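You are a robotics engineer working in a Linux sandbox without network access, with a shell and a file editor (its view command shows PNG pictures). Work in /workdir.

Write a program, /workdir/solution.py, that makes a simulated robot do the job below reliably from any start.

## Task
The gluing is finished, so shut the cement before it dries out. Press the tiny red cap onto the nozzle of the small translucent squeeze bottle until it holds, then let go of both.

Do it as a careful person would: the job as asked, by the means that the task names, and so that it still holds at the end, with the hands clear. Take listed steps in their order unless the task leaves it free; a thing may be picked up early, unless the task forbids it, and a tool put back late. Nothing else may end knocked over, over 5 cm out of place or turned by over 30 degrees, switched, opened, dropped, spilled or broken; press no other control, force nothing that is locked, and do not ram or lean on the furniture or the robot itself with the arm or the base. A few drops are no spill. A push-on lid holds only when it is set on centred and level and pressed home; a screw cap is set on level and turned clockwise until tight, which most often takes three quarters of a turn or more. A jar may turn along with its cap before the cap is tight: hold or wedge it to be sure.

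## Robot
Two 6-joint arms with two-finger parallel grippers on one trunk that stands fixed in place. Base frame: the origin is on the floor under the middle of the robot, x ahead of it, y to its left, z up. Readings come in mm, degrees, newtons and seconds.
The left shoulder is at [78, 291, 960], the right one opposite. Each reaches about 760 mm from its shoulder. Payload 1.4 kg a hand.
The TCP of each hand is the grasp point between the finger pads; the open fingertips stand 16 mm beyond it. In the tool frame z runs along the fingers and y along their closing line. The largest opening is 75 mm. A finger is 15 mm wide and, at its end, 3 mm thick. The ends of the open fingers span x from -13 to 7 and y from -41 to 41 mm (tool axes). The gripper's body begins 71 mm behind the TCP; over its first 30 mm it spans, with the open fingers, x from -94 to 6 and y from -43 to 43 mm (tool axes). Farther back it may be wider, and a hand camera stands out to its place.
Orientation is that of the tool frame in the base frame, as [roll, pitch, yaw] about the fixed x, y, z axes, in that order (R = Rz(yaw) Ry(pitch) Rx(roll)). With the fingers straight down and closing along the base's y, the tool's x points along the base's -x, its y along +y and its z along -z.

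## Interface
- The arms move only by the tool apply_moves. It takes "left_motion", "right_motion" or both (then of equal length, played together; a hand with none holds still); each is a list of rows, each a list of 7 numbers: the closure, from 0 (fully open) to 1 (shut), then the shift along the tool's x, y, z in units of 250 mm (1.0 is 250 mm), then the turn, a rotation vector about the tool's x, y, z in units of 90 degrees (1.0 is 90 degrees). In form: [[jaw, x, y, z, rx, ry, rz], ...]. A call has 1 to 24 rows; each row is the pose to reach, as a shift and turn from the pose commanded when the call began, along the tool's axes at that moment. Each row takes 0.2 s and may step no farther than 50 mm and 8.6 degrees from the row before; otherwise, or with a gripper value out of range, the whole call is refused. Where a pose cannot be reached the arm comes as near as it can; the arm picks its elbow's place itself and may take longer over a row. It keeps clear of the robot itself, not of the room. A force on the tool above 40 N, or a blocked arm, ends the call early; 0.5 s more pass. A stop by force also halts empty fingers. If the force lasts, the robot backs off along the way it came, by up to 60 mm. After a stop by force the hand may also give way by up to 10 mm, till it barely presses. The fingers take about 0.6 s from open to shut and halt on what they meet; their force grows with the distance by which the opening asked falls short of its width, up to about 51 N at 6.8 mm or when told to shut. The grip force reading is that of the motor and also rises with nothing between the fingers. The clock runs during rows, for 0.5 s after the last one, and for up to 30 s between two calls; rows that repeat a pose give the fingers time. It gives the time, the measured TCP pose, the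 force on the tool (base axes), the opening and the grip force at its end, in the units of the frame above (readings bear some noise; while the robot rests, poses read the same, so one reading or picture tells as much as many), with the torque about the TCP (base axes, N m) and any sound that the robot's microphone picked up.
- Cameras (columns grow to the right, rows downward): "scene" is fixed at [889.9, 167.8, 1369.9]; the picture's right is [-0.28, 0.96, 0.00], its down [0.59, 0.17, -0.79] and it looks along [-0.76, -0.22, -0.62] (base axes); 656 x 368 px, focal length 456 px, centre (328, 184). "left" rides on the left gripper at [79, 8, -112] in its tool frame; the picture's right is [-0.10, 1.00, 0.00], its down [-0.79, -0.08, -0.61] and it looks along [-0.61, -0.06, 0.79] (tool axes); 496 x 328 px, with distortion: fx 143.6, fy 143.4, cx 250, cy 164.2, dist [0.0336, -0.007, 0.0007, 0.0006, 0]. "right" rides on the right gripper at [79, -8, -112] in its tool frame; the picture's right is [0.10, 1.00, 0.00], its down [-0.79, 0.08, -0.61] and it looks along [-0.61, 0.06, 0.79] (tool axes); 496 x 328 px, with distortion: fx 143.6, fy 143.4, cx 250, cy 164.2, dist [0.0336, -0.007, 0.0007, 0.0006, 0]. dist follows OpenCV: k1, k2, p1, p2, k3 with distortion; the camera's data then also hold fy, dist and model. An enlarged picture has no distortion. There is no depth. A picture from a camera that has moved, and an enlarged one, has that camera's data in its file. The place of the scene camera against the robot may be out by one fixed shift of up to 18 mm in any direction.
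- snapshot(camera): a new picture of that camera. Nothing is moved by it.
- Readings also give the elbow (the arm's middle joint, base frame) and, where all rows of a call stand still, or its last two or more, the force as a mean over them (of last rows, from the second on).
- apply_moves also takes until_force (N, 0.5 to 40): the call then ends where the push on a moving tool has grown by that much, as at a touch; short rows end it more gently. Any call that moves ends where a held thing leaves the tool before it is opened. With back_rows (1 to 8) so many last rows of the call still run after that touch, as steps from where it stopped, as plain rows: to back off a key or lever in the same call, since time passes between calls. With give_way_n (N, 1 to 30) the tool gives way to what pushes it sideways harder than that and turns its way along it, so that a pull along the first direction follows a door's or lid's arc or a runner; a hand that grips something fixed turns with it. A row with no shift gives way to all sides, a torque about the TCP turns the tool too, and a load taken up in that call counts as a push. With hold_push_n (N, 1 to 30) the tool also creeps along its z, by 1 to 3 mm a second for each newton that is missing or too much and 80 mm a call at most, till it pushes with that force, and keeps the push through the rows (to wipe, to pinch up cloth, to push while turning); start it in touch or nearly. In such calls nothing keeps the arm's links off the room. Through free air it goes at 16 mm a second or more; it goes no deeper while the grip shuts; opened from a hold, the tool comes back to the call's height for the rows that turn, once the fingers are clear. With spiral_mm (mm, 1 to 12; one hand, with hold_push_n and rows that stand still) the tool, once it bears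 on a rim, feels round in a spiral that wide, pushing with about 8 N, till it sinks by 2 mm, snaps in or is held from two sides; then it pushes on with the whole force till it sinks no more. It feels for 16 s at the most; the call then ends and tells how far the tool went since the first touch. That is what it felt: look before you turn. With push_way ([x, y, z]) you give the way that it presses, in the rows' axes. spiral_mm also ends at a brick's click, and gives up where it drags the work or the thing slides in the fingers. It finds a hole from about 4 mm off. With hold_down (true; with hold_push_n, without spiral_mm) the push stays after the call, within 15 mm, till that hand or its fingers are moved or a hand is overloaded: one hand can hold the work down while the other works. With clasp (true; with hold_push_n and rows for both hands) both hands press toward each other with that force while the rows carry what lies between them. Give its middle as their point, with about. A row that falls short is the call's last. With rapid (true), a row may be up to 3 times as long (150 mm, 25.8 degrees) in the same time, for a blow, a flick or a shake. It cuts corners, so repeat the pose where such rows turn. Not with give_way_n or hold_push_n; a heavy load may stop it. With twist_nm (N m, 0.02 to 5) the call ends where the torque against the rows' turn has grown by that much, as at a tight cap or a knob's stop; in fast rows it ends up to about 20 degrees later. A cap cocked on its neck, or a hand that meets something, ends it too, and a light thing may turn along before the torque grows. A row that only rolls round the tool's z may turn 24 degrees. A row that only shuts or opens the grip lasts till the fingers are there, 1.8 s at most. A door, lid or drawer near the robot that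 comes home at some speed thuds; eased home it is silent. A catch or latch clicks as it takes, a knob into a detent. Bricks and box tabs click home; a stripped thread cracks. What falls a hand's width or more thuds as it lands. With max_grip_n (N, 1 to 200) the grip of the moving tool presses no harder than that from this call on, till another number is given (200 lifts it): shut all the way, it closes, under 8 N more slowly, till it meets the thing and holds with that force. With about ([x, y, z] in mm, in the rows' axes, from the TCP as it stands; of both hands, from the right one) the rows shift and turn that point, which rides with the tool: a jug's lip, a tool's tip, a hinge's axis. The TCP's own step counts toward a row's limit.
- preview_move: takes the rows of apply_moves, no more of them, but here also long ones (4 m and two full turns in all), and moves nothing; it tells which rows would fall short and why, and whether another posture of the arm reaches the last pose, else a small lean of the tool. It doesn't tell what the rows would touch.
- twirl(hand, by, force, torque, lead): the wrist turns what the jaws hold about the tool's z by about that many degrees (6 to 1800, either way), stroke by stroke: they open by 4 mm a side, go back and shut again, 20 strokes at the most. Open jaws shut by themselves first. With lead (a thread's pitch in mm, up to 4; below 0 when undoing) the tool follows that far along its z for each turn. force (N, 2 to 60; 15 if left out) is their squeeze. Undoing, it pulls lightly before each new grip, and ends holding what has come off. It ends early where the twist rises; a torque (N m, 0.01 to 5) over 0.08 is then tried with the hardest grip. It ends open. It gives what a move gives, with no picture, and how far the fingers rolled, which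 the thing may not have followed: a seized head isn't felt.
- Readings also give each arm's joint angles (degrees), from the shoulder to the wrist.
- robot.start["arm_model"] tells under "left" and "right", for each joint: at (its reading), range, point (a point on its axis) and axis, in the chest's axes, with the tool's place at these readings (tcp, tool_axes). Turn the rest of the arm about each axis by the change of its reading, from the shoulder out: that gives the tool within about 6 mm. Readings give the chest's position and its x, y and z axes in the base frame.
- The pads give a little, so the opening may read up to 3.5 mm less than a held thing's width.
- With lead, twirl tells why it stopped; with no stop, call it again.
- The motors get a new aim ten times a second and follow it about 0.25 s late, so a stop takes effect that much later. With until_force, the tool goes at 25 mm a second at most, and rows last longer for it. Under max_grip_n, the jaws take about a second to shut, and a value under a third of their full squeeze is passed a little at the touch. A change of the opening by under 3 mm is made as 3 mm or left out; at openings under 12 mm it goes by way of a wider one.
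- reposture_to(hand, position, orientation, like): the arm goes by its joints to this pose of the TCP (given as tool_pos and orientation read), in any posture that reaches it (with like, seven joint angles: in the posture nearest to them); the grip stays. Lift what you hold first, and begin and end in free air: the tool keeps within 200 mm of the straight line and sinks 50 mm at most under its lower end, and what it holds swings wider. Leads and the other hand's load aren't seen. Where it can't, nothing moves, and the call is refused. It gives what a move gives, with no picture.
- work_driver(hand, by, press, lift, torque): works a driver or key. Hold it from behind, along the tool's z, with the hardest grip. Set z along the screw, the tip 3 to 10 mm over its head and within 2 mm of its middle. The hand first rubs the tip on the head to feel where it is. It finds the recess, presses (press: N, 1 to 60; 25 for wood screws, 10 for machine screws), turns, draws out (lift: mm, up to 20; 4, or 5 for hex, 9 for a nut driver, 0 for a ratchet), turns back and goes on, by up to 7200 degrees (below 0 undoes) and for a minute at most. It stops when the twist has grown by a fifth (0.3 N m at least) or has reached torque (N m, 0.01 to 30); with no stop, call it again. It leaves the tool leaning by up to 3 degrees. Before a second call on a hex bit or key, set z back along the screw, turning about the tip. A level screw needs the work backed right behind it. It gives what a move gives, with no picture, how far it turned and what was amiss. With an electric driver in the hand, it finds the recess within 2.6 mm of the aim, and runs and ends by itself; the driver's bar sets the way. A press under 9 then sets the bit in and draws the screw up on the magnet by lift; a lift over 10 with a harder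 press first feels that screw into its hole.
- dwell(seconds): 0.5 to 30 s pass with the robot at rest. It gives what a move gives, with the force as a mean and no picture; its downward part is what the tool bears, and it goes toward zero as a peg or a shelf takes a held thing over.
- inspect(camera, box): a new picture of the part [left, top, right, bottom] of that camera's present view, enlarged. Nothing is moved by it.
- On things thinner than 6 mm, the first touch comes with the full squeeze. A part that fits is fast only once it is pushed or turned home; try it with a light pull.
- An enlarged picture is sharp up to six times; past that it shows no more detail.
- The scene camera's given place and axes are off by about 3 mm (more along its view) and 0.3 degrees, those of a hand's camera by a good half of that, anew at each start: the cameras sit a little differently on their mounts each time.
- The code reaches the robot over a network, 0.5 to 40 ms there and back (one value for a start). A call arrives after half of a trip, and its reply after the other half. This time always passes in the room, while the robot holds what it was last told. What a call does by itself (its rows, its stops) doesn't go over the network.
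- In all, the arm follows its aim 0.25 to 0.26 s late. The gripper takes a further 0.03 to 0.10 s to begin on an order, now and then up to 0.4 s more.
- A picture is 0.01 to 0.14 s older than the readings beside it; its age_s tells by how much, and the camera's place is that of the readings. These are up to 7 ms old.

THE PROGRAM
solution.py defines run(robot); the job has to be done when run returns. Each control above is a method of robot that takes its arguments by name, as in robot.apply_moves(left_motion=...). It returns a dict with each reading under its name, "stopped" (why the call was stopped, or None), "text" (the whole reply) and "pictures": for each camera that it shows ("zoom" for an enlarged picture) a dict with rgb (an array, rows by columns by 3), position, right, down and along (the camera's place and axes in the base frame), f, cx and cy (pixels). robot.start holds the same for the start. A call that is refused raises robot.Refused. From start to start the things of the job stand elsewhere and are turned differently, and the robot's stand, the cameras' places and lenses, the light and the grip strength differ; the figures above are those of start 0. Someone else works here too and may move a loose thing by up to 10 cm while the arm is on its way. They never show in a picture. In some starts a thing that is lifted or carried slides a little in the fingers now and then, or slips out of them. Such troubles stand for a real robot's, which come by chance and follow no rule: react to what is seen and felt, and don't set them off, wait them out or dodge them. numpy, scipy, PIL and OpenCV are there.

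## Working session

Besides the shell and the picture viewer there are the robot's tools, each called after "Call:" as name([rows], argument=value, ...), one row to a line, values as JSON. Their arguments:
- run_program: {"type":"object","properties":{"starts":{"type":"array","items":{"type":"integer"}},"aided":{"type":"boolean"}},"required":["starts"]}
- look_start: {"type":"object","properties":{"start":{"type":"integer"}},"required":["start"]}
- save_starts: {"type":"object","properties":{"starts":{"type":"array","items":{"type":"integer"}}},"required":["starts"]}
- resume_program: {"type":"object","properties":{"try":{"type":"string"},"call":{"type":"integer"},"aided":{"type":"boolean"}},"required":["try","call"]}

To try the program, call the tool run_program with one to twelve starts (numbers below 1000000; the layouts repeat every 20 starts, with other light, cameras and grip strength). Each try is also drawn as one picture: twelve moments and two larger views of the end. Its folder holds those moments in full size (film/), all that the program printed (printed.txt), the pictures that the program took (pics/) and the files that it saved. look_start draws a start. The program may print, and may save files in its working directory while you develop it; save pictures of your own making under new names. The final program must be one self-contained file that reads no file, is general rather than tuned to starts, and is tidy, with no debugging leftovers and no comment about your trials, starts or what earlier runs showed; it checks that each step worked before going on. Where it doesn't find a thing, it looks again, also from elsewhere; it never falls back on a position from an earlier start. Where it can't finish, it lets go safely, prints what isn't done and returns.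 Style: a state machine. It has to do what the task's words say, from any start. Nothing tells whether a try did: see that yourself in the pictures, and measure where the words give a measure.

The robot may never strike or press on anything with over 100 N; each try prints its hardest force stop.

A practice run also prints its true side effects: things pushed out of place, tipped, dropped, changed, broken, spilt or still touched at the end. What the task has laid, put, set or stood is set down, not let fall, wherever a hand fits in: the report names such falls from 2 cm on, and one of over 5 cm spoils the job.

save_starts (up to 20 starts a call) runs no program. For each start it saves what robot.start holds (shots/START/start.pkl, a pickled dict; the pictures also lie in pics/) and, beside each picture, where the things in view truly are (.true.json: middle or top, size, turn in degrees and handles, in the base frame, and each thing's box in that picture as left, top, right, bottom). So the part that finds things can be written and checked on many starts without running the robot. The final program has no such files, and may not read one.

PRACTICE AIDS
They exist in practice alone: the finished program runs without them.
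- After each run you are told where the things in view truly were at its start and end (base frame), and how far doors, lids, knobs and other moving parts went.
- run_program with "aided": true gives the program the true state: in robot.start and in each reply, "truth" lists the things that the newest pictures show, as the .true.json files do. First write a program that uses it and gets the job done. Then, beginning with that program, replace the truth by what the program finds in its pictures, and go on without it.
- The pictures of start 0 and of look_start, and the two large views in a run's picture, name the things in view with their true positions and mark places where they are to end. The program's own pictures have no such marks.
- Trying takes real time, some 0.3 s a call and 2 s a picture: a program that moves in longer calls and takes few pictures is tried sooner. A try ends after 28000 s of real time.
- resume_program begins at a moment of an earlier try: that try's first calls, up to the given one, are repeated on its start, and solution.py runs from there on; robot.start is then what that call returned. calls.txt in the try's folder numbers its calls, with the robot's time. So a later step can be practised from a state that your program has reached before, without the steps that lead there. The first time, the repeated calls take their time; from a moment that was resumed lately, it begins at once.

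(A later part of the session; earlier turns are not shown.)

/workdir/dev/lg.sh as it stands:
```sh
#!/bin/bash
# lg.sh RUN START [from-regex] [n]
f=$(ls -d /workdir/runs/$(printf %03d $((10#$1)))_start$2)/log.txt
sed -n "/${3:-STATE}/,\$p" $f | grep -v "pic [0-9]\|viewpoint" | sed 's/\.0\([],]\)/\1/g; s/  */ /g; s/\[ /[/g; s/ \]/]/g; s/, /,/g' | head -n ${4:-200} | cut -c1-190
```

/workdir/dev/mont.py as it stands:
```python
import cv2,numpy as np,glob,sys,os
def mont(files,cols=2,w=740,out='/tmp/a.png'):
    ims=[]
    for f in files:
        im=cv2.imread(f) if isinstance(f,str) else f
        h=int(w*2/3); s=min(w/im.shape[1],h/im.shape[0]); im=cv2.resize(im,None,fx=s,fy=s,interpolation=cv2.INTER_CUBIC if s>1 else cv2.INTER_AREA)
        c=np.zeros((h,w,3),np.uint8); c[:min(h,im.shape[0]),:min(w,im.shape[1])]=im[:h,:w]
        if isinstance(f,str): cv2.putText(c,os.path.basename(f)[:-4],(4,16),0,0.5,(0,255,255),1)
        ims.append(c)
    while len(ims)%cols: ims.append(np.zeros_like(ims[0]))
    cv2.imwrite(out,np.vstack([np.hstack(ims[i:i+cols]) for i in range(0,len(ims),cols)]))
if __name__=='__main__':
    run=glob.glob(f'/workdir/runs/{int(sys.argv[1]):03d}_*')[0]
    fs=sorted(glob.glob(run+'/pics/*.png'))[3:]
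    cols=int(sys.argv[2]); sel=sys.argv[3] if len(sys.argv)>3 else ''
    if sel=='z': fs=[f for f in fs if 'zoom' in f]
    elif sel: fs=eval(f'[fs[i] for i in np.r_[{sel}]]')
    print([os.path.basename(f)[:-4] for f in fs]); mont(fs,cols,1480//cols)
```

```bash
cd /workdir; sed -n 331,640p dev/core.py
```

```text
    return fit_silhouette(view, bottle, edge_strength, 0.006, widths, **options)


def bore_contrast(view, tip, axis):
    """For each pixel, how much darker a nozzle's bore there is than its rim: at the least, and in the mean."""
    first = unit(np.cross(axis, [1.0, 0.3, 0.1]))
    spread = np.c_[view.project(tip + first), view.project(tip + np.cross(axis, first))] - view.project(tip)[:, None]
    half = int(np.ceil(2.6 * np.linalg.norm(spread, axis=1).max())) + 1
    fine = (np.arange((2 * half + 1) * 4) + 0.5) / 4 - half - 0.5
    face = np.stack(np.meshgrid(fine, fine), -1) @ np.linalg.pinv(spread).T
    radius, angle = np.linalg.norm(face, axis=-1), np.arctan2(face[..., 1], face[..., 0])
    bright = view.brightness()

    def mean_over(mask):
        kernel = cv2.resize(mask.astype(np.float32), (2 * half + 1,) * 2, interpolation=cv2.INTER_AREA)
        return cv2.filter2D(bright, -1, kernel / max(kernel.sum(), 1e-6))

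    bore = mean_over(radius < 1.25)
    rim = [mean_over((radius > 1.6) & (radius < 2.3) & (np.cos(angle - k * np.pi / 3) > 0.866)) for k in range(6)]
    return np.min(rim, 0) - bore, np.mean(rim, 0) - bore


def find_bore(view, tip, axis, within):
    """The pixel of the nozzle's bore, no farther than within mm from where tip shows, and its contrast."""
    least, mean = bore_contrast(view, tip, axis)
    grid = np.stack(np.meshgrid(*map(np.arange, view.size)), -1)
    near = np.linalg.norm(grid - view.project(tip), axis=-1) < within * view.scale(tip)
    score = np.where(near & view.shows(grid, 4), least + mean, -1.0)
    peak = np.array(np.unravel_index(score.argmax(), score.shape))[::-1]
    close = np.linalg.norm(grid - peak, axis=-1) < 1.2 * view.scale(tip) + 1
    weight = np.maximum(mean - 0.7 * mean[peak[1], peak[0]], 0) * close + 1e-9 * close
    return (grid * weight[..., None]).sum((0, 1)) / weight.sum(), score.max() / 2


def spot_bottles(view, around, within, step):
    """Places on the table where a bluish body of the bottle's shape stands, the best first."""
    ticks = np.arange(-within, within + 0.1, step)
    feet = around + np.stack(np.meshgrid(ticks, ticks, [0]), -1)[:, :, 0]
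    near = unit((view.position - feet) * [1, 1, 0])
    across = np.cross(UP, near)
    blur = max(0.6, 1.2 * view.scale(around))
    blue = cv2.GaussianBlur(view.blueness(), (0, 0), blur)
    bright = cv2.GaussianBlur(view.brightness(), (0, 0), blur)

    def at(image, ahead, aside, up):
        return sample(image, view.project(feet + ahead * near + aside * across + up * UP))

    pairs = [((0, 16 * s, z), (0, 26 * s, z)) for s in (1, -1) for z in (6, 18, 30, 42)]
    pairs += [((15 * c, 15 * s, 2), (27 * c, 27 * s, 0)) for c, s in ((1, 0), (0.7, 0.7), (0.7, -0.7))]
    rim = np.mean([np.clip((at(blue, *a) - at(blue, *b)) / 0.06, -1, 1) for a, b in pairs], 0)
    collar = np.clip((at(bright, 0, 0, 67) - at(bright, 15, 0, 20)) / 0.2, -1, 1)
    score = np.where(view.shows(view.project(feet + 30 * UP)) & (view.depth(feet) > 50), 0.75 * rim + 0.25 * collar, -1)
    score = cv2.GaussianBlur(score, (0, 0), 2.0 / step)
    peaks = (score == cv2.dilate(score, np.ones((int(15 / step) * 2 + 1,) * 2))) & (score > 0.3)
    order = np.argsort(-score[peaks])
    return list(zip(feet[peaks][order], score[peaks][order]))


def shift_grid(reach, step):
    ticks = np.arange(-reach, reach + 0.1, step)
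    return np.stack(np.meshgrid(ticks, ticks), -1).reshape(-1, 1, 2)


def spot_outline(view, body, within, rough=False):
    """The body shifted across the view, by up to within mm, to where the picture's edges best run along its outline.

    A rough guess is also tried nearer and farther, and rolled about the line of sight."""
    scale, tensor = view.scale(body.middle), 0
    for channel in (view.brightness(), 2 * view.blueness()):
        down, right = np.gradient(cv2.GaussianBlur(channel, (0, 0), max(0.8, 0.4 * scale)) * scale)
        tensor = tensor + np.stack([right ** 2 - down ** 2, 2 * right * down, right ** 2 + down ** 2], -1)
    tensor = cv2.GaussianBlur(tensor, (0, 0), 0.6 * scale)
    direction = tensor[..., :2] / (tensor[..., 2:] + 0.012 ** 2)
    shifts = shift_grid(within * scale, min(1, within / 15) * scale)
    sight, spots = body.middle - view.position, []
    steps = round(within / np.linalg.norm(sight) / 0.06) if rough else 0
    for farther, roll in itertools.product(0.06 * np.arange(-steps, steps + 1), (-0.07, 0, 0.07) if rough else (0,)):
        axis = turn(unit(sight) * roll) @ body.axis
        trial = Body(body.profile, body.middle + farther * sight - axis * body.profile[-1, 1] / 2, axis)
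        pixels, across = trial.outline(view, 2.5 * scale)[3:]
        wanted = np.c_[across[:, 0] ** 2 - across[:, 1] ** 2, 2 * across.prod(1)]
        shown = view.shows(pixels + shifts)
        score = ((sample(direction, pixels + shifts) * wanted).sum(-1) * shown).sum(1)
        score /= np.maximum(shown.sum(1), max(view.shows(pixels).sum(), 20))
        spots.append(trial.shifted(view, shifts[score.argmax(), 0], score.max()))
    return max(spots, key=lambda spot: spot.match)


def spot_held_cap(view, cap, within):
    """The cap shifted across the view, by up to within mm, to where the outline of its free part best encloses red."""
    heights, pixels, across = cap.outline(view, spacing=3.0)[2:]
    use = heights < FREE_HEIGHT
    scale = view.scale(cap.middle)
    red = cv2.GaussianBlur(view.redness(), (0, 0), 0.8)
    shifts = shift_grid(within * scale, 1.0)
    step = max(1.2, 0.35 * scale) * across[use]
    inner, outer = (sample(red, pixels[use] + shifts + s * step) for s in (-1, 1))
    score = (np.clip((inner - outer) / 0.5, 0, 1) * (inner > 0.4) - np.clip((outer - 0.45) / 0.3, 0, 1)).mean(1)
    return cap.shifted(view, shifts[score.argmax(), 0], score.max())


def spot_tray(view):
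    """The outline, at the height of its rim, of the yellow tray; None if it doesn't show."""
    yellow = ((view.blueness() < -0.6) & (abs(view.redness()) < 0.3)).astype(np.uint8)
    patches = cv2.findContours(yellow, cv2.RETR_EXTERNAL, cv2.CHAIN_APPROX_SIMPLE)[0]
    rims = [view.at_height(patch[:, 0], TABLE_Z + RIM_HEIGHT)[:, :2].astype(np.float32) for patch in patches]
    hulls = [hull for hull in map(cv2.convexHull, rims) if 60 ** 2 < cv2.contourArea(hull) < 320 ** 2]
    return max(hulls, key=cv2.contourArea, default=None)


def spot_fingers(view, p, R):
    """How far the open fingertips truly show from where they should, in the tool's axes; None if unclear."""
    bright = cv2.GaussianBlur(view.brightness(), (0, 0), 0.8)
    share = np.linspace(0.05, 0.95, 10)[:, None, None]
    edge = (FINGER[:-1] + share * np.diff(FINGER, axis=0)).transpose(1, 0, 2)
    shifts = shift_grid(7 * view.scale(p), 0.15 * view.scale(p))
    rows, moved = [], []
    for mirror in (1, -1):
        pixels = view.project(p + (edge * [1, mirror, 1]) @ R.T)
        across = np.repeat(unit((pixels[:, -1] - pixels[:, 0]) @ [[0, mirror], [-mirror, 0]]), len(share), axis=0)
        inner, outer = (sample(bright, pixels.reshape(-1, 2) + shifts + s * across) for s in (-1.2, 1.2))
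        score = np.tanh((outer - inner) / 0.6).mean(1)
        if score.max() < 0.2:
            return None
        tip = p + R @ (CORNER + [0, mirror * OPENING / 2, 0])
        rows.append((view.project(tip + R.T) - view.project(tip)).T)
        moved.append(np.average(shifts[:, 0], axis=0, weights=np.maximum(score - 0.85 * score.max(), 0)))
    offset, misfit = np.linalg.lstsq(np.vstack(rows), np.concatenate(moved), rcond=None)[:2]
    return offset if misfit[0] < view.scale(p) ** 2 and np.linalg.norm(offset) < 8 else None


class Senses:
    """The latest readings of both arms, and whether a snap has been heard."""

    def __init__(self, start):
        self.readings, self.snap = start, False

    def note(self, reply):
        self.readings = reply
        self.snap |= any(line.startswith("heard") and "snap" in line for line in reply["text"].splitlines())
        return reply


class Arm:
    """One arm, with its kinematics and the pose last commanded."""

    def __init__(self, robot, senses, side):
        self.robot, self.senses, self.side = robot, senses, side
        model = robot.start["arm_model"][side]
        self.joints = [i for i, axis in enumerate(model["axis"]) if np.linalg.norm(axis) > 0.5]
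        chest, chest_axes = np.array(robot.start["chest position"]), np.array(robot.start["chest axes"])
        self.home = np.array(model["at"])[self.joints]
        self.limits = np.array(model["range"])[self.joints]
        self.points = np.array(model["point"])[self.joints] @ chest_axes + chest
        self.axes = unit(np.array(model["axis"])[self.joints] @ chest_axes)
        self.tcp = np.array(model["tcp"]) @ chest_axes + chest
        self.tool = Rotation.from_matrix((np.array(model["tool_axes"]) @ chest_axes).T).as_matrix()
        self.aim, self.gap, self.sags = self.home.copy(), OPENING, []
        self.camera = Camera(robot, side, self)

    def reading(self, name):
        return np.array(self.senses.readings[f"{self.side}_{name}"], float)

    def pose(self):
        R = Rotation.from_euler("xyz", self.reading("orientation"), degrees=True).as_matrix()
        return self.reading("tool_pos"), R

    def angles(self):
        read = self.reading("joint angles")[self.joints]
        solved = self.solve(*self.pose(), read, margin=-5)
        return read if solved is None else solved

    def chain(self, q):
        """Tool position and axes, joint points and joint axes at the angles q."""
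        R, t, points, axes = np.eye(3), np.zeros(3), [], []
        for point, axis, step in zip(self.points, self.axes, turn(self.axes * np.radians(q - self.home)[:, None])):
            points.append(R @ point + t)
            axes.append(R @ axis)
            R, t = R @ step, t + R @ (point - step @ point)
        return R @ self.tcp + t, R @ self.tool, np.array(points), np.array(axes)

    def solve(self, p, R, seed=None, margin=2.0):
        """Joint angles for a tool pose, or None if it is out of reach."""
        q = np.array(self.aim if seed is None else seed, float)
        for _ in range(40):
            at, axes, points, joint_axes = self.chain(q)
            error = np.r_[p - at, 200 * Rotation.from_matrix(R @ axes.T).as_rotvec()]
            if np.linalg.norm(error) < 0.03:
                return q
            J = np.vstack([np.cross(joint_axes, at - points).T, 200 * joint_axes.T])
            step = np.degrees(np.linalg.solve(J.T @ J + 20 * np.eye(6), J.T @ error))
            new = np.clip(q + step * min(1, 20 / abs(step).max()), *(self.limits + [margin, -margin]).T)
            if abs(new - q).max() < 1e-3:
                break
            q = new
        return None

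    def bearing(self, point):
        return heading_of(point - self.points[0])

    def balls(self, q):
        """Centres and radii of balls that cover the arm and its hand at the angles q."""
        p, R, points, _ = self.chain(q)
        links = np.vstack([np.linspace(a, b, 6) for a, b in zip(points[1:-1], points[2:])])
        return np.vstack([links, p + HAND[:, :3] @ R.T]), np.r_[np.full(len(links), 45.0), HAND[:, 3]]

    def play(self, path):
        """Runs through a list of joint angles, one row each."""
        for first in range(0, len(path), 24):
            part = path[first:first + 24]
            p0, R0 = self.chain(self.aim)[:2]
            rows = []
            for q in part:
                p, R = self.chain(q)[:2]
                rotation = Rotation.from_matrix(R0.T @ R).as_rotvec(degrees=True)
                rows.append([float(v) for v in (1 - self.gap / OPENING, *(R0.T @ (p - p0) / 250), *(rotation / 90))])
            reply = self.senses.note(self.robot.apply_moves(**{self.side + "_motion": rows}))
            self.aim = np.array(part[-1])
            log(st(self), snd(reply), [l for l in reply["text"].splitlines() if "out of reach" in l] or "")  #D
            if reply["stopped"] or "out of reach" in reply["text"]:
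                self.hold_still()
                raise Setback(f"the {self.side} arm stopped short")

    def hold_still(self):
        """Makes the pose that the arm has got to the commanded one."""
        self.aim = self.angles()
        p, orientation, like = (self.reading(name).tolist() for name in ("tool_pos", "orientation", "joint angles"))
        self.senses.note(self.robot.reposture_to(hand=self.side, position=p, orientation=orientation, like=like))
        log("still", st(self))  #D

    def rows_for(self, path):
        """How many rows it takes to go along a path of joint angles without setting the soft arm swinging."""
        poses = [self.chain(q)[:2] for q in path]
        steps = [max(np.linalg.norm(b[0] - a[0]) / 40, Rotation.from_matrix(a[1].T @ b[1]).magnitude() / 0.12)
                 for a, b in zip(poses, poses[1:])]
        return max(*steps, abs(np.diff(path, axis=0)).max() / 4.5) * len(steps) * np.pi / 2

    def ramp(self, q, pace=1.0):
        """Rows that go straight by the joints to the angles q."""
        rows = self.rows_for(np.linspace(self.aim, q, 9)) / pace
        return [self.aim + share * (q - self.aim) for share in eased(rows)]

    def need(self, p, R, seed=None):
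        q = self.solve(p, R, seed)
        if q is None:
            raise Setback(f"a pose is out of the {self.side} arm's reach")
        return q

    def move(self, q):
        self.sags = []
        for stop in np.linspace(self.aim, q, len(self.ramp(q)) // 20 + 2)[1:]:
            self.play(self.ramp(stop) + [stop] * 2)

    def glide(self, p, R, least_rows=0):
        """Moves the tool along a straight line."""
        p0, R0 = self.chain(self.aim)[:2]
        spin = Rotation.from_matrix(R @ R0.T).as_rotvec()

        def path(shares):
            angles = [self.aim]
            for share in shares:
                angles.append(self.need(p0 + share * (p - p0), turn(share * spin) @ R0, angles[-1]))
            return angles

        self.sags = []
        rows = max(1.3 * self.rows_for(path(np.linspace(0.1, 1, 10))), least_rows)
        self.play(path(eased(rows) + [1, 1])[1:])

    def rise(self, z):
        """Lifts the tool to that height: straight up, drawn in as far as it takes, or else by the shoulder alone."""
        p, R = self.chain(self.aim)[:2]
        if p[2] > z - 1:
            return
        for slant in (0, 0.1, 0.2, 0.35, 0.5):
            way = np.linspace(p, p + (z - p[2]) * (UP - slant * heading_vector(self.bearing(p))), 8)
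            if self.reaches(way[-1], R) is not None and all(self.solve(at, R) is not None for at in way):
                self.glide(way[-1], R)
                return
        lifts = [self.aim - degrees * SHOULDER for degrees in range(1, 45)]
        self.move(next((q for q in lifts if self.chain(q)[0][2] > z), lifts[-1]))

    def reaches(self, p, R):
        """Joint angles for a pose that leaves every joint some play, else None."""
        seed = np.array([self.bearing(p), 55, 60, 40, 90, 0])
        q = self.solve(p, R, seed, margin=5.0)
        return q if q is not None and q[2] > LEAST_BEND else None

    def settle(self, p, R):
        """Comes to rest at a pose with every joint arriving from the same side, allowing for the sag seen there."""
        p = p + (np.mean(self.sags[-4:], axis=0) if self.sags else 0)
        q = self.need(p, R)
        if q[2] < LEAST_BEND:
            raise Setback(f"the {self.side} arm would be too stretched to be steady")
        near = q - TRAIL
        self.play(self.ramp(near + DETOUR, 0.5) + [near + DETOUR * k for k in (1, 0.7, 0.4, 0.15, 0, 0)] + [q, q])
        self.sags.append(p - self.pose()[0])
        log("   elbow", q[2], self.angles()[2])  #D

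    def grip(self, gap):
        self.gap = gap
        self.play([self.aim] * 2)
```

```bash
cd /workdir; cat dev/x13.py; dev/lg.sh 48 397 DROPPED 200 | cut -c1-220
```

```text
_carry=Job.carry; _grasps=Job.grasps
def carry(self):
    if not hasattr(self,'dropped'):
        self.dropped=True
        a=self.worker; rng=np.random.default_rng(int(a.robot.start['pictures']['scene']['rgb'].sum())%9973)
        a.rise(TRAVEL_Z-20); p,R=a.chain(a.aim)[:2]
        q=a.aim.copy(); q[5]+=rng.choice([-1,1])*rng.uniform(60,100); q[5]=np.clip(q[5],-110,110); q[4]+=rng.uniform(-30,30); q[3]+=rng.uniform(0,25)
        a.move(q); a.grip(22); log('DROPPED',st(a))
        self.force_ends=rng.random()<.5
        raise Setback('test drop')
    return _carry(self)
def grasps(self,arm):
    for h,l,c in _grasps(self,arm):
        if getattr(self,'force_ends',0) and len(self.grasps_tried)==1 and lying(self.cap) and abs(heading_vector(h)@self.cap.axis)>.5: c+=40
        yield h,l,c
Job.carry=carry; Job.grasps=grasps
DROPPED > right t=41.7 p=[520.5 -27.3 847.9] F=[4.7 2.4 0.5] gap=22.3 gf=0.1 squ[423,38,791]t0 red[518,-13,754]t96
SETBACK test drop 
STATE recover
STATE release
 > right t=42.6 p=[520.5 -27.4 847.9] F=[3.5 2.8 0.3] gap=22.3 gf=0.1 squ[423,38,791]t0 red[518,-13,754]t96 
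 > right t=45.2 p=[521. -27.7 885.5] F=[-5.8 -4.3 -1.3] gap=22.3 gf=0.1 squ[423,38,791]t0 red[518,-13,754]t96 
STATE verify
STATE survey
 > right t=46.4 p=[519. -29. 886.3] F=[-4.9 -2.5 -1.9] gap=22.3 gf=0.1 squ[423,38,791]t0 red[518,-13,754]t96 
 > right t=50.1 p=[429.9 -195.9 977.7] F=[4.5 2.7 1.2] gap=22.3 gf=0.1 squ[423,38,791]t0 red[518,-13,754]t96 
 > right t=53.9 p=[263.2 -301.2 1000.3] F=[2. 2. 2.8] gap=22.3 gf=0.0 squ[423,38,791]t0 
 bottle scene 0.89 [424. 38.63 753.24] tilt[0.67 -0.23] m=0.91
 bore 0.82 [-0.04 0.43]
 bottle scene 0.88 [422. 38.85 750.8] tilt[-0.03 -0.15] m=0.91
 bore 0.74 [-0.12 0.78]
 cap scene [534.01 -19.62 770.47] tilt[-16.67 73.02] m=1.00
survey [520.78 -19.04 754.7] tilt[-16.56 71.82] m=1.00 [420.65 39.04 750.] tilt[0. 0.] m=0.89
STATE plan
plan [25.5 0. 16.7 20.]
STATE approach
 > right t=59.2 p=[373.8 -108.4 911.9] F=[-1.8 -1.4 0.] gap=74.4 gf=0.1 squ[423,38,791]t0 red[518,-13,754]t96 
 > right t=63.3 p=[486.7 -35.2 893.7] F=[-5.1 -3.3 -0.4] gap=74.4 gf=0.1 squ[423,38,791]t0 red[518,-13,754]t96 
 cap right [524.54 -17.71 753.74] tilt[-20.27 66.94] m=0.97
 bottle scene 0.89 [422.93 38.72 751.83] tilt[0.17 -0.11] m=0.92
 bore 0.87 [-0.1 0.66]
STATE grasp
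 > right t=65.0 p=[486.4 -34.5 893.3] F=[-3.1 -3.1 -1.2] gap=21.8 gf=0.1 squ[423,38,791]t0 
 > right t=68.0 p=[521.1 -12.9 802.7] F=[-6.7 -3.9 -0.8] gap=21.8 gf=0.1 squ[423,38,791]t0 
 cap right [521.68 -17.49 757.02] tilt[-20.11 67.18] m=0.93
 > right t=71.2 p=[520. -12. 784.8] F=[-5.7 -2.9 -0.4] gap=21.8 gf=0.0 squ[423,38,791]t0 red[518,-13,754]t96 
 elbow 52.44 52.71
 cap right [521.53 -17.3 757.25] tilt[-21.6 66.6] m=0.98
grasp [-0.89 0.94 -16.03] [-0.72 0.44 -2.47]
 > right t=74.2 p=[518.9 -9.6 769.5] F=[-7.9 -4.2 -0.3] gap=21.8 gf=0.1 squ[423,38,791]t0 red[518,-13,754]t96 
 elbow 53.98 53.48
 cap right [521.22 -16.41 756.93] tilt[-20.81 67.13] m=0.99
grasp [-0.46 -0.79 -1.11] [-0.66 -1.34 -3.21]
 > right t=75.4 p=[519.7 -9.8 769.6] F=[4. 3.4 1.4] gap=12.0 gf=14.0 squ[423,38,791]t0 red[517,-12,754]t93 
 > right t=77.0 p=[514.3 -14.4 780.8] F=[-0.5 0. -2.4] gap=12.0 gf=14.0 squ[423,38,791]t0 red[511,-16,765]t93 
STATE put_down
landing [523.08 1.96 767.27] 72.57 tilt 99.05
 > right t=82.2 p=[518.8 -11.7 892.1] F=[-4.4 -3.1 -0.7] gap=12.0 gf=14.2 squ[423,38,791]t0 red[517,-13,877]t93 
 > right t=87.0 p=[491.1 -18.6 883.1] F=[-0.2 0.4 -0.9] gap=12.0 gf=13.9 squ[423,38,791]t0 red[487,-22,868]t92 
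 > right t=90.2 p=[523.6 2.1 797.7] F=[-6.9 -4.4 0.1] gap=12.0 gf=13.5 squ[423,38,791]t0 red[520,-2,782]t93 
 > right t=94.5 p=[525.4 3.5 768.9] F=[6.2 3.8 4.5] gap=12.0 gf=13.9 squ[423,38,791]t0 red[522,-1,754]t93 
still > right t=95.3 p=[525.4 4. 769.4] F=[-1.9 -1.1 0.8] gap=12.0 gf=13.6 squ[423,38,791]t0 red[522,-1,754]t93
 > right t=96.4 p=[525.4 4.2 769.5] F=[0.6 0.5 -0.6] gap=40.1 gf=0.2 squ[423,38,791]t0 red[522,-1,754]t96 
STATE survey
 > right t=99.6 p=[504.4 -8.6 881.8] F=[0.3 0.5 -1.5] gap=40.1 gf=0.0 squ[423,38,791]t0 red[522,-1,754]t96 
 > right t=103.2 p=[428.5 -188.5 974.1] F=[4.2 1.6 0.] gap=40.1 gf=0.0 squ[423,38,791]t0 red[522,-1,754]t96 
 > right t=106.7 p=[262.1 -299.2 1001.1] F=[3.8 0. 1.9] gap=40.1 gf=0.1 squ[423,38,791]t0 
 bottle scene 0.89 [424.12 38.58 753.35] tilt[0.69 -0.21] m=0.92
 bore 0.82 [-0.04 0.42]
 bottle scene 0.88 [422.22 38.84 751.04] tilt[-0.01 -0.17] m=0.91
 bore 0.74 [-0.11 0.77]
 cap scene [535.45 -2.9 761.98] tilt[-3.25 12.33] m=0.91
survey [525.53 -2.21 750.] tilt[0. 0.] m=0.91 [420.67 39.01 750.] tilt[0. 0.] m=0.90
STATE plan
plan [1.4 0. 32.63 42.]
STATE approach
 > right t=112.5 p=[380.6 -96.6 910.7] F=[-2.4 -0.5 1.] gap=74.9 gf=0.1 squ[423,38,791]t0 red[522,-1,754]t96 
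 > right t=115.7 p=[487.9 -28.3 890.7] F=[-3.9 -2.9 0.9] gap=74.9 gf=0.1 squ[423,38,791]t0 red[522,-1,754]t96 
 cap right [532.57 -2.73 757.16] tilt[-80.06 9.34] m=0.96
SETBACK the cap rests otherwise than it seemed 
STATE recover
STATE release
 > right t=117.2 p=[491.2 -26.4 892.9] F=[-0.4 -1.1 0.9] gap=22.1 gf=0.1 squ[423,38,791]t0 red[522,-1,754]t96 
STATE verify
STATE survey
 > right t=120.6 p=[414.9 -195. 937.] F=[2.4 1.3 0.3] gap=22.1 gf=0.0 squ[423,38,791]t0 red[522,-1,754]t96 
 > right t=123.9 p=[263.1 -300.2 998.4] F=[2.9 0.9 1.5] gap=22.1 gf=0.0 squ[423,38,791]t0 
 bottle scene 0.89 [424. 38.6 753.22] tilt[0.67 -0.2] m=0.93
 bore 0.81 [-0.06 0.43]
survey [532.57 -2.73 754.7] tilt[-78.16 9.28] m=0.96 [420.67 39.02 750.] tilt[0. 0.] m=0.90
STATE plan
plan [18.39 0. -9.36 52.]
STATE approach
 > right t=128.2 p=[388. -94.9 912.4] F=[-0.4 0. 0.1] gap=74.9 gf=0.0 squ[423,38,791]t0 
 > right t=132.0 p=[485.2 -24.6 890.6] F=[-3. -4.7 0.2] gap=74.9 gf=0.1 squ[423,38,791]t0 
 cap right [528.6 -4.84 757.39] tilt[-72.73 14.87] m=1.00
 bottle scene 0.87 [422.28 38.8 751.04] tilt[-0.18 -0.06] m=0.89
 bore 0.84 [-0.14 0.86]
STATE grasp
 > right t=133.7 p=[486.2 -23.6 891.6] F=[-3.2 -3.5 0.6] gap=22.1 gf=0.1 squ[423,38,791]t0 
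 > right t=136.3 p=[512.2 -1.5 801.9] F=[-3.3 -3.4 2.] gap=22.1 gf=0.0 squ[423,38,791]t0 
 cap right [529.19 -1.85 758.1] tilt[-71.9 15.94] m=0.93
 > right t=139.9 p=[514.5 2.5 783.6] F=[0.2 0.5 -0.2] gap=22.1 gf=0.0 squ[423,38,791]t0 red[522,-1,754]t96 
 elbow 84.04 84.06
SETBACK the cap isn't where it was 
STATE recover
STATE release
 > right t=140.9 p=[514.5 2.5 783.6] F=[0.7 1.3 -0.3] gap=22.1 gf=0.1 squ[423,38,791]t0 red[522,-1,754]t96 
 > right t=143.6 p=[512.7 0.4 871.9] F=[1.2 0.3 -2.1] gap=22.1 gf=0.0 squ[423,38,791]t0 red[522,-1,754]t96 
STATE verify
STATE survey
 > right t=144.8 p=[512.6 -0.1 878.3] F=[0. 0. -2.6] gap=22.1 gf=0.1 squ[423,38,791]t0 red[522,-1,754]t96 
 > right t=149.5 p=[263.1 -300.7 997.7] F=[2.4 2.2 0.6] gap=22.1 gf=0.0 squ[423,38,791]t0 
 bottle scene 0.89 [424.29 38.6 753.6] tilt[0.76 -0.23] m=0.91
 bore 0.82 [-0.06 0.41]
 bottle scene 0.88 [422.58 38.78 751.52] tilt[0.18 -0.18] m=0.92
 bore 0.75 [-0.12 0.69]
 cap scene [536.04 -2.94 762.68] tilt[-3.24 12.27] m=0.91
survey [525.54 -2.21 750.] tilt[0. 0.] m=0.91 [420.63 39.06 750.] tilt[0. 0.] m=0.89
STATE plan
plan [3.87 1. -52.97 34.]
STATE approach
 > left t=155.2 p=[380.5 93.2 911.9] F=[-2.1 2.5 -0.1] gap=74.9 gf=0.1 squ[423,38,791]t0 red[522,-1,754]t96 
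fingers [2.61 -1.46 -1.26]
 > left t=157.8 p=[490.4 18.5 893.9] F=[-5.7 2.2 0.1] gap=74.9 gf=0.1 squ[423,38,791]t0 red[522,-1,754]t96 
 cap left [530.21 -8. 763.66] tilt[-74.98 10.71] m=0.96
SETBACK the cap rests otherwise than it seemed 
STATE recover
STATE release
 > left t=159.3 p=[490.8 18.5 893.8] F=[-5. 2.1 -1.2] gap=22.3 gf=0.0 squ[423,38,791]t0 red[522,-1,754]t96 
STATE verify
STATE survey
 > left t=163.7 p=[262.1 299. 998.7] F=[2.8 -0.9 2.1] gap=22.3 gf=0.0 squ[423,38,791]t0 
 bottle scene 0.89 [423.62 38.68 752.85] tilt[0.66 -0.25] m=0.92
 bore 0.82 [-0.03 0.42]
survey [530.21 -8. 754.7] tilt[-76.92 10.8] m=0.96 [420.67 39.04 750.] tilt[0. 0.] m=0.91
STATE plan
plan [22.55 0. -10.89 52.]
STATE approach
 > right t=168.1 p=[383.8 -101.6 911.9] F=[-1.8 -2.2 0.1] gap=74.9 gf=0.1 squ[423,38,791]t0 
 > right t=171.8 p=[483.5 -28.4 891.] F=[-3.2 -3.4 0.3] gap=74.9 gf=0.1 squ[423,38,791]t0 
 cap right [528.45 -4.78 756.83] tilt[-71.95 15.47] m=1.00
 bottle scene 0.89 [423.83 38.58 752.78] tilt[0.21 -0.08] m=0.94
 bore 0.84 [-0.13 0.67]
STATE grasp
 > right t=173.5 p=[484.7 -26.6 892.] F=[1. -0.1 0.3] gap=21.6 gf=0.1 squ[423,38,791]t0 
 > right t=176.2 p=[511.6 -2.1 801.1] F=[-3.7 -3.1 0.8] gap=21.6 gf=0.0 squ[423,38,791]t0 
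 cap right [528.04 -0.7 758.24] tilt[-72.34 15.71] m=0.91
 > right t=179.6 p=[514.4 4.3 784.8] F=[-2.8 -1.5 -0.3] gap=21.6 gf=0.1 squ[423,38,791]t0 red[522,-1,754]t96 
 elbow 83.88 83.84
SETBACK the cap isn't where it was 
STATE recover
STATE release
 > right t=180.6 p=[514.4 4.3 784.7] F=[-1.2 -1.3 0.8] gap=21.6 gf=0.0 squ[423,38,791]t0 red[522,-1,754]t96 
 > right t=183.4 p=[512.6 2.2 872.3] F=[-0.9 -0.5 -1.] gap=21.6 gf=0.1 squ[423,38,791]t0 red[522,-1,754]t96 
STATE verify
STATE survey
 > right t=184.6 p=[511.5 1.9 879.3] F=[0.9 0. -2.7] gap=21.6 gf=0.1 squ[423,38,791]t0 red[522,-1,754]t96 
 > right t=189.3 p=[262.3 -299.8 999.] F=[2.6 1.3 1.] gap=21.6 gf=0.0 squ[423,38,791]t0 
 bottle scene 0.89 [424.14 38.58 753.37] tilt[0.68 -0.2] m=0.93
 bore 0.82 [-0.05 0.42]
 bottle scene 0.88 [422.51 38.78 751.42] tilt[0.14 -0.16] m=0.92
 bore 0.75 [-0.11 0.7]
 cap scene [535.6 -2.91 762.16] tilt[-3.24 12.48] m=0.90
survey [525.53 -2.21 750.] tilt[0. 0.] m=0.90 [420.68 39.02 750.] tilt[0. 0.] m=0.90
STATE plan
plan [5.07 1. -52.97 42.]
STATE approach
 > left t=195.0 p=[379.7 94.5 910.8] F=[-3.4 1.9 -1.] gap=74.6 gf=0.1 squ[423,38,791]t0 red[522,-1,754]t96 
 > left t=197.7 p=[487.2 23.1 891.8] F=[-4.1 -0.2 0.8] gap=74.6 gf=0.2 squ[423,38,791]t0 red[522,-1,754]t96 
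 cap left [529.89 -8.95 763.84] tilt[-74.77 9.85] m=0.99
SETBACK the cap rests otherwise than it seemed 
STATE recover
STATE release
 > left t=199.3 p=[489.2 22.7 893.1] F=[-1. 0.8 0.9] gap=21.8 gf=0.1 squ[423,38,791]t0 red[522,-1,754]t96 
STATE verify
STATE survey
 > left t=202.6 p=[412.4 190.8 938.6] F=[1.4 -0.9 -1.5] gap=21.8 gf=0.1 squ[423,38,791]t0 red[522,-1,754]t96 
 > left t=206.0 p=[262.8 300.2 998.] F=[3.5 0. 1.1] gap=21.8 gf=0.1 squ[423,38,791]t0 
 bottle scene 0.89 [424.32 38.56 753.5] tilt[0.62 -0.18] m=0.93
 bore 0.82 [-0.08 0.46]
survey [529.89 -8.95 754.7] tilt[-77.6 9.97] m=0.99 [420.7 39.02 750.] tilt[0. 0.] m=0.90
STATE plan
plan [26.1 0. -10.05 52.]
STATE approach
 > right t=210.3 p=[383.3 -101.6 909.7] F=[-3.1 -3.2 -0.4] gap=74.6 gf=0.1 squ[423,38,791]t0 
 > right t=214.1 p=[482.1 -30.3 892.6] F=[-3.1 -4.2 0.5] gap=74.6 gf=0.0 squ[423,38,791]t0 
 cap right [528.55 -4.94 756.65] tilt[-72.3 15.24] m=1.00
 bottle scene 0.89 [423.89 38.56 752.87] tilt[0.23 -0.08] m=0.93
 bore 0.84 [-0.13 0.68]
STATE grasp
 > right t=215.8 p=[484. -28.5 892.8] F=[-2.2 -3.8 0.4] gap=22.3 gf=0.0 squ[423,38,791]t0 
 > right t=218.6 p=[511.8 -2.7 800.3] F=[-2.7 -2.9 2.] gap=22.3 gf=0.2 squ[423,38,791]t0 
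 cap right [528.15 -0.46 758.06] tilt[-72.22 15.73] m=0.94
 > right t=222.2 p=[514.1 6.5 784.5] F=[-0.3 -0.2 0.8] gap=22.3 gf=0.0 squ[423,38,791]t0 red[522,-1,754]t96 
 elbow 83.93 83.1
SETBACK the cap isn't where it was 
STATE recover
STATE release
 > right t=223.2 p=[514.1 6.5 784.5] F=[-0.1 0.2 1.1] gap=22.3 gf=0.0 squ[423,38,791]t0 red[522,-1,754]t96 
 > right t=225.9 p=[511.4 1.7 871.7] F=[0.1 0.4 -2.4] gap=22.3 gf=0.1 squ[423,38,791]t0 red[522,-1,754]t96 
STATE verify
STATE survey
 > right t=227.1 p=[511.1 0.4 878.9] F=[0.5 0.3 -1.7] gap=22.3 gf=0.0 squ[423,38,791]t0 red[522,-1,754]t96 
 > right t=231.8 p=[261.1 -300.2 998.4] F=[-0.1 1. -0.4] gap=22.3 gf=0.0 squ[423,38,791]t0 
 bottle scene 0.89 [424.17 38.6 753.42] tilt[0.71 -0.23] m=0.91
 bore 0.82 [-0.05 0.42]
 bottle scene 0.88 [422.12 38.84 750.97] tilt[0.06 -0.18] m=0.91
 bore 0.74 [-0.09 0.73]
 cap scene [535.72 -2.92 762.31] tilt[-3.18 12.33] m=0.91
survey [525.52 -2.21 750.] tilt[0. 0.] m=0.91 [420.65 39.03 750.] tilt[0. 0.] m=0.88
STATE plan
plan [5.2 0. 32.63 34.]
STATE approach
 > right t=237.4 p=[381.7 -97.1 910.7] F=[-2.6 -2.4 -0.4] gap=74.6 gf=0.1 squ[423,38,791]t0 red[522,-1,754]t96 
 > right t=239.8 p=[491.8 -27.2 891.3] F=[-4.7 -2.3 -0.2] gap=74.6 gf=0.2 squ[423,38,791]t0 red[522,-1,754]t96 
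```

```bash
cd /workdir; cat dev/pic.py dev/g5.py; ls runs/048_start397/ runs/048_start397/pics | head -80; grep -n "SETBACK\|^STATE put_down\|^plan" runs/048_start397/log.txt | tail -40; tail -40 runs/048_start397/log.txt | cut -c1-200
```

```text
# pic.py COLS RUN_START:idx,idx ... (indices as in log.txt; negative from the end)
import sys,glob,cv2,numpy as np
from mont import mont
ims=[]
for a in sys.argv[2:]:
    r,idx=a.split(':',1); n,s=r.split('_'); fs=sorted(glob.glob(f'/workdir/runs/{int(n):03d}_start{s}/pics/*.png'))[3:]
    for i in eval(f'np.r_[{idx}]'):
        im=cv2.imread(fs[i]); cv2.putText(im,f'{r}:{i%len(fs)}',(4,24),0,0.8,(0,255,255),2); ims.append(im)
c=int(sys.argv[1]); mont(ims,c,1480//c)
exec(open('dev/ds.py').read()); sys.path.insert(0,'dev'); from mont import mont
num=lambda s:np.array(s.split(),float)
def body(l,P):
    b=re.findall(r'\[(.*?)\]',l)[-2:]; t=np.sin(np.radians(num(b[1]))); return Body(P,num(b[0]),np.r_[t,np.sqrt(1-t@t)],float(l.split('m=')[1]))
def fits(d):
    out={};L=open(d+'/log.txt').read().split('\n'); q=[]
    for l in L:
        if l.startswith('    pic'): q=(q+[int(l.split()[1])])[-2:]; n=0
        if l.startswith('   track'): out.setdefault(q[n],[]).append(body(l,BOTTLE)); n+=1
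        if l.startswith('   bottle'): out.setdefault(q[-1],[]).append(body(l,BOTTLE))
        if l.startswith(('   side','   cap')): out.setdefault(q[-1],[]).append(body(l,CAP))
        if l.startswith('hold'): out.setdefault(q[0] if n else q[-1],[]).append(body(l,CAP))
    return out
if __name__=='__main__':
  ims=[]
  for a in sys.argv[2:]:
    run,k=a.split(':',1); r,s=run.split('_'); d=f'runs/{int(r):03d}_start{s}'; get=views(d); F=fits(d)
    for j in eval(f'np.r_[{k}]'):
        im=draw(get(j),F.get(j,[]),s=2); cv2.putText(im,f'{run}:{j} {[b.match for b in F.get(j,[])]}',(4,34),0,1.2,(0,255,255),2); ims.append(im)
  c=int(sys.argv[1]); mont(ims,c,1480//c)
runs/048_start397/:
calls.txt
film
film.png
log.txt
pics
printed.txt
solution.py
views.pkl

runs/048_start397/pics:
000_left.json
000_left.png
000_right.json
000_right.png
000_scene.json
000_scene.png
004_scene.json
004_scene.png
005_zoom.json
005_zoom.png
006_zoom.json
006_zoom.png
007_zoom.json
007_zoom.png
008_zoom.json
008_zoom.png
011_zoom.json
011_zoom.png
013_zoom.json
013_zoom.png
014_scene.json
014_scene.png
015_zoom.json
015_zoom.png
016_zoom.json
016_zoom.png
017_zoom.json
017_zoom.png
020_zoom.json
020_zoom.png
023_zoom.json
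023_zoom.png
025_zoom.json
025_zoom.png
028_zoom.json
028_zoom.png
031_zoom.json
031_zoom.png
045_scene.json
045_scene.png
046_zoom.json
046_zoom.png
047_zoom.json
047_zoom.png
048_zoom.json
048_zoom.png
049_zoom.json
049_zoom.png
053_zoom.json
053_zoom.png
054_scene.json
054_scene.png
055_zoom.json
055_zoom.png
058_zoom.json
058_zoom.png
061_zoom.json
061_zoom.png
063_zoom.json
063_zoom.png
080_scene.json
080_scene.png
081_zoom.json
081_zoom.png
082_zoom.json
082_zoom.png
083_zoom.json
083_zoom.png
084_zoom.json
16:plan [ 0.2   0.   32.03 34.  ]
61:SETBACK test drop 
83:plan [25.5  0.  16.7 20. ]
110:STATE put_down
134:plan [ 1.4   0.   32.63 42.  ]
140:SETBACK the cap rests otherwise than it seemed 
154:plan [18.39  0.   -9.36 52.  ]
172:SETBACK the cap isn't where it was 
193:plan [  3.87   1.   -52.97  34.  ]
201:SETBACK the cap rests otherwise than it seemed 
214:plan [ 22.55   0.   -10.89  52.  ]
232:SETBACK the cap isn't where it was 
253:plan [  5.07   1.   -52.97  42.  ]
259:SETBACK the cap rests otherwise than it seemed 
273:plan [ 26.1    0.   -10.05  52.  ]
291:SETBACK the cap isn't where it was 
312:plan [ 5.2   0.   32.63 34.  ]
318:SETBACK the cap rests otherwise than it seemed 
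331:plan [ 29.7    1.   260.64  52.  ]
362:STATE put_down
386:plan [ 6.4   0.   33.41 42.  ]
392:SETBACK the cap rests otherwise than it seemed 
406:plan [ 33.92   1.    88.89 -30.  ]
439:STATE put_down
463:plan [  7.01   1.   -28.05  22.  ]
469:SETBACK the cap rests otherwise than it seemed 
483:plan [ 34.7    1.   273.67  52.  ]
516:STATE put_down
517:SETBACK the cap isn't in the fingers 
539:plan [14.7   1.   24.34 52.  ]
568:STATE put_down
  > left t=445.8 p=[547.    7.8 790.4] F=[ 1.2 -1.2  0.1] gap=22.1 gf=0.0 squ[423.0, 38.0, 791.0]t0 red[554.0, 27.0, 754.0]t96  
   elbow 62.35 61.41
    pic 123
   cap left [557.56  19.46 762.61] tilt[-59.94 -29.2 ] m=0.96
grasp [ -0.53   5.57 -17.69] [-1.52  2.75 -3.51]
  > left t=449.0 p=[543.8  13.4 773.8] F=[-0.9 -0.5  0.1] gap=22.1 gf=0.1 squ[423.0, 38.0, 791.0]t0 red[554.0, 27.0, 754.0]t96  
   elbow 65.44 65.41
    pic 124
   cap left [557.99  22.29 762.81] tilt[-61.28 -27.79] m=0.86
grasp [ 1.6   1.23 -0.92] [-0.89  1.59 -4.6 ]
  > left t=450.2 p=[543.7  13.4 773.7] F=[-2.8  1.5  1.9] gap=6.2 gf=9.3 squ[423.0, 38.0, 791.0]t0 red[555.0, 26.0, 754.0]t97  
  > left t=451.5 p=[538.1  17.3 782.7] F=[ 1.7 -0.3 -2.3] gap=6.2 gf=9.9 squ[423.0, 38.0, 791.0]t0 red[549.0, 31.0, 762.0]t96  
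STATE put_down
landing [560.77  39.22 767.76] 91.65 tilt 12.6
  > left t=454.7 p=[541.8  14.6 879. ] F=[-1.   0.8 -2.2] gap=6.2 gf=10.1 squ[423.0, 38.0, 791.0]t0 red[552.0, 28.0, 858.0]t96  
  > left t=458.5 p=[532.2  32.  845.7] F=[ 5.4 -4.2  0. ] gap=6.2 gf=10.2 squ[423.0, 38.0, 791.0]t0 red[532.0, 35.0, 823.0]t58  
  > left t=462.2 p=[528.2  55.4 883.6] F=[ 6.6 -1.8 -1.3] gap=6.2 gf=10.1 squ[423.0, 38.0, 791.0]t0 red[526.0, 46.0, 868.0]t15  
  > left t=465.2 p=[561.6  42.8 797.2] F=[-3.3  1.2  1.5] gap=6.2 gf=9.6 squ[423.0, 38.0, 791.0]t0 red[561.0, 36.0, 783.0]t14  
  > left t=469.5 p=[564.2  39.4 770.8] F=[-5.3  2.1  4.1] gap=6.2 gf=10.6 squ[423.0, 38.0, 791.0]t0 red[564.0, 33.0, 757.0]t14  
still   > left t=470.3 p=[564.8  40.2 772.1] F=[-2.2  1.5  0.9] gap=6.2 gf=10.0 squ[423.0, 38.0, 791.0]t0 red[565.0, 33.0, 757.0]t14
  > left t=471.7 p=[564.9  39.9 772. ] F=[ 2.2 -0.4  0.7] gap=40.3 gf=0.0 squ[423.0, 38.0, 791.0]t0 red[565.0, 35.0, 756.0]t0  
STATE survey
  > left t=475.0 p=[563.7  40.8 879.2] F=[-1.4  0.3 -1.9] gap=40.3 gf=0.0 squ[423.0, 38.0, 791.0]t0 red[565.0, 35.0, 756.0]t0  
  > left t=480.0 p=[437.9 168.1 968.8] F=[ 4.6 -0.6  1.7] gap=40.3 gf=0.1 squ[423.0, 38.0, 791.0]t0 red[565.0, 35.0, 756.0]t0  
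  > left t=484.9 p=[262.9 297.9 999.1] F=[ 2.8 -0.4  1.8] gap=40.3 gf=0.0 squ[423.0, 38.0, 791.0]t0  
    pic 125
    pic 126
   bottle scene 0.89 [424.26  38.56 753.49] tilt[ 0.66 -0.2 ] m=0.93
      bore 0.81 [-0.05  0.44]
    pic 127
   bottle scene 0.88 [421.78  38.87 750.56] tilt[-0.03 -0.14] m=0.91
      bore 0.74 [-0.13  0.76]
    pic 128
    pic 129
   cap scene [573.01  33.91 758.87] tilt[-1.01  0.01] m=1.00
survey [566.12  34.82 750.  ] tilt[0. 0.] m=1.00 [420.68  39.01 750.  ] tilt[0. 0.] m=0.91
STATE plan
STATE give_up
  > left t=488.0 p=[262.8 298.2 999.1] F=[ 3.1 -0.2  2.2] gap=22.3 gf=0.1 squ[423.0, 38.0, 791.0]t0  
STATE retire
```

```bash
cd /workdir; sed -n 112,175p runs/048_start397/log.txt | grep -v '^  >' | cut -c1-150; python3 dev/g5.py 3 48_397:23,24,28,29,30,31
```

```text
still   > right t=95.3 p=[525.4   4.  769.4] F=[-1.9 -1.1  0.8] gap=12.0 gf=13.6 squ[423.0, 38.0, 791.0]t0 red[522.0, -1.0, 754.0]t93
STATE survey
    pic 27
    pic 28
   bottle scene 0.89 [424.12  38.58 753.35] tilt[ 0.69 -0.21] m=0.92
      bore 0.82 [-0.04  0.42]
    pic 29
   bottle scene 0.88 [422.22  38.84 751.04] tilt[-0.01 -0.17] m=0.91
      bore 0.74 [-0.11  0.77]
    pic 30
    pic 31
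   cap scene [535.45  -2.9  761.98] tilt[-3.25 12.33] m=0.91
survey [525.53  -2.21 750.  ] tilt[0. 0.] m=0.91 [420.67  39.01 750.  ] tilt[0. 0.] m=0.90
STATE plan
plan [ 1.4   0.   32.63 42.  ]
STATE approach
    pic 32
   cap right [532.57  -2.73 757.16] tilt[-80.06   9.34] m=0.96
SETBACK the cap rests otherwise than it seemed 
STATE recover
STATE release
STATE verify
STATE survey
    pic 33
    pic 34
   bottle scene 0.89 [424.    38.6  753.22] tilt[ 0.67 -0.2 ] m=0.93
      bore 0.81 [-0.06  0.43]
survey [532.57  -2.73 754.7 ] tilt[-78.16   9.28] m=0.96 [420.67  39.02 750.  ] tilt[0. 0.] m=0.90
STATE plan
plan [18.39  0.   -9.36 52.  ]
STATE approach
    pic 35
   cap right [528.6   -4.84 757.39] tilt[-72.73  14.87] m=1.00
    pic 36
    pic 37
   bottle scene 0.87 [422.28  38.8  751.04] tilt[-0.18 -0.06] m=0.89
      bore 0.84 [-0.14  0.86]
STATE grasp
    pic 38
   cap right [529.19  -1.85 758.1 ] tilt[-71.9   15.94] m=0.93
   elbow 84.04 84.06
    pic 39
SETBACK the cap isn't where it was 
STATE recover
STATE release
```

```bash
cd /workdir; python3 dev/g5.py 3 48_397:31,32,35,38,39,26
```

```text
(no output)
```

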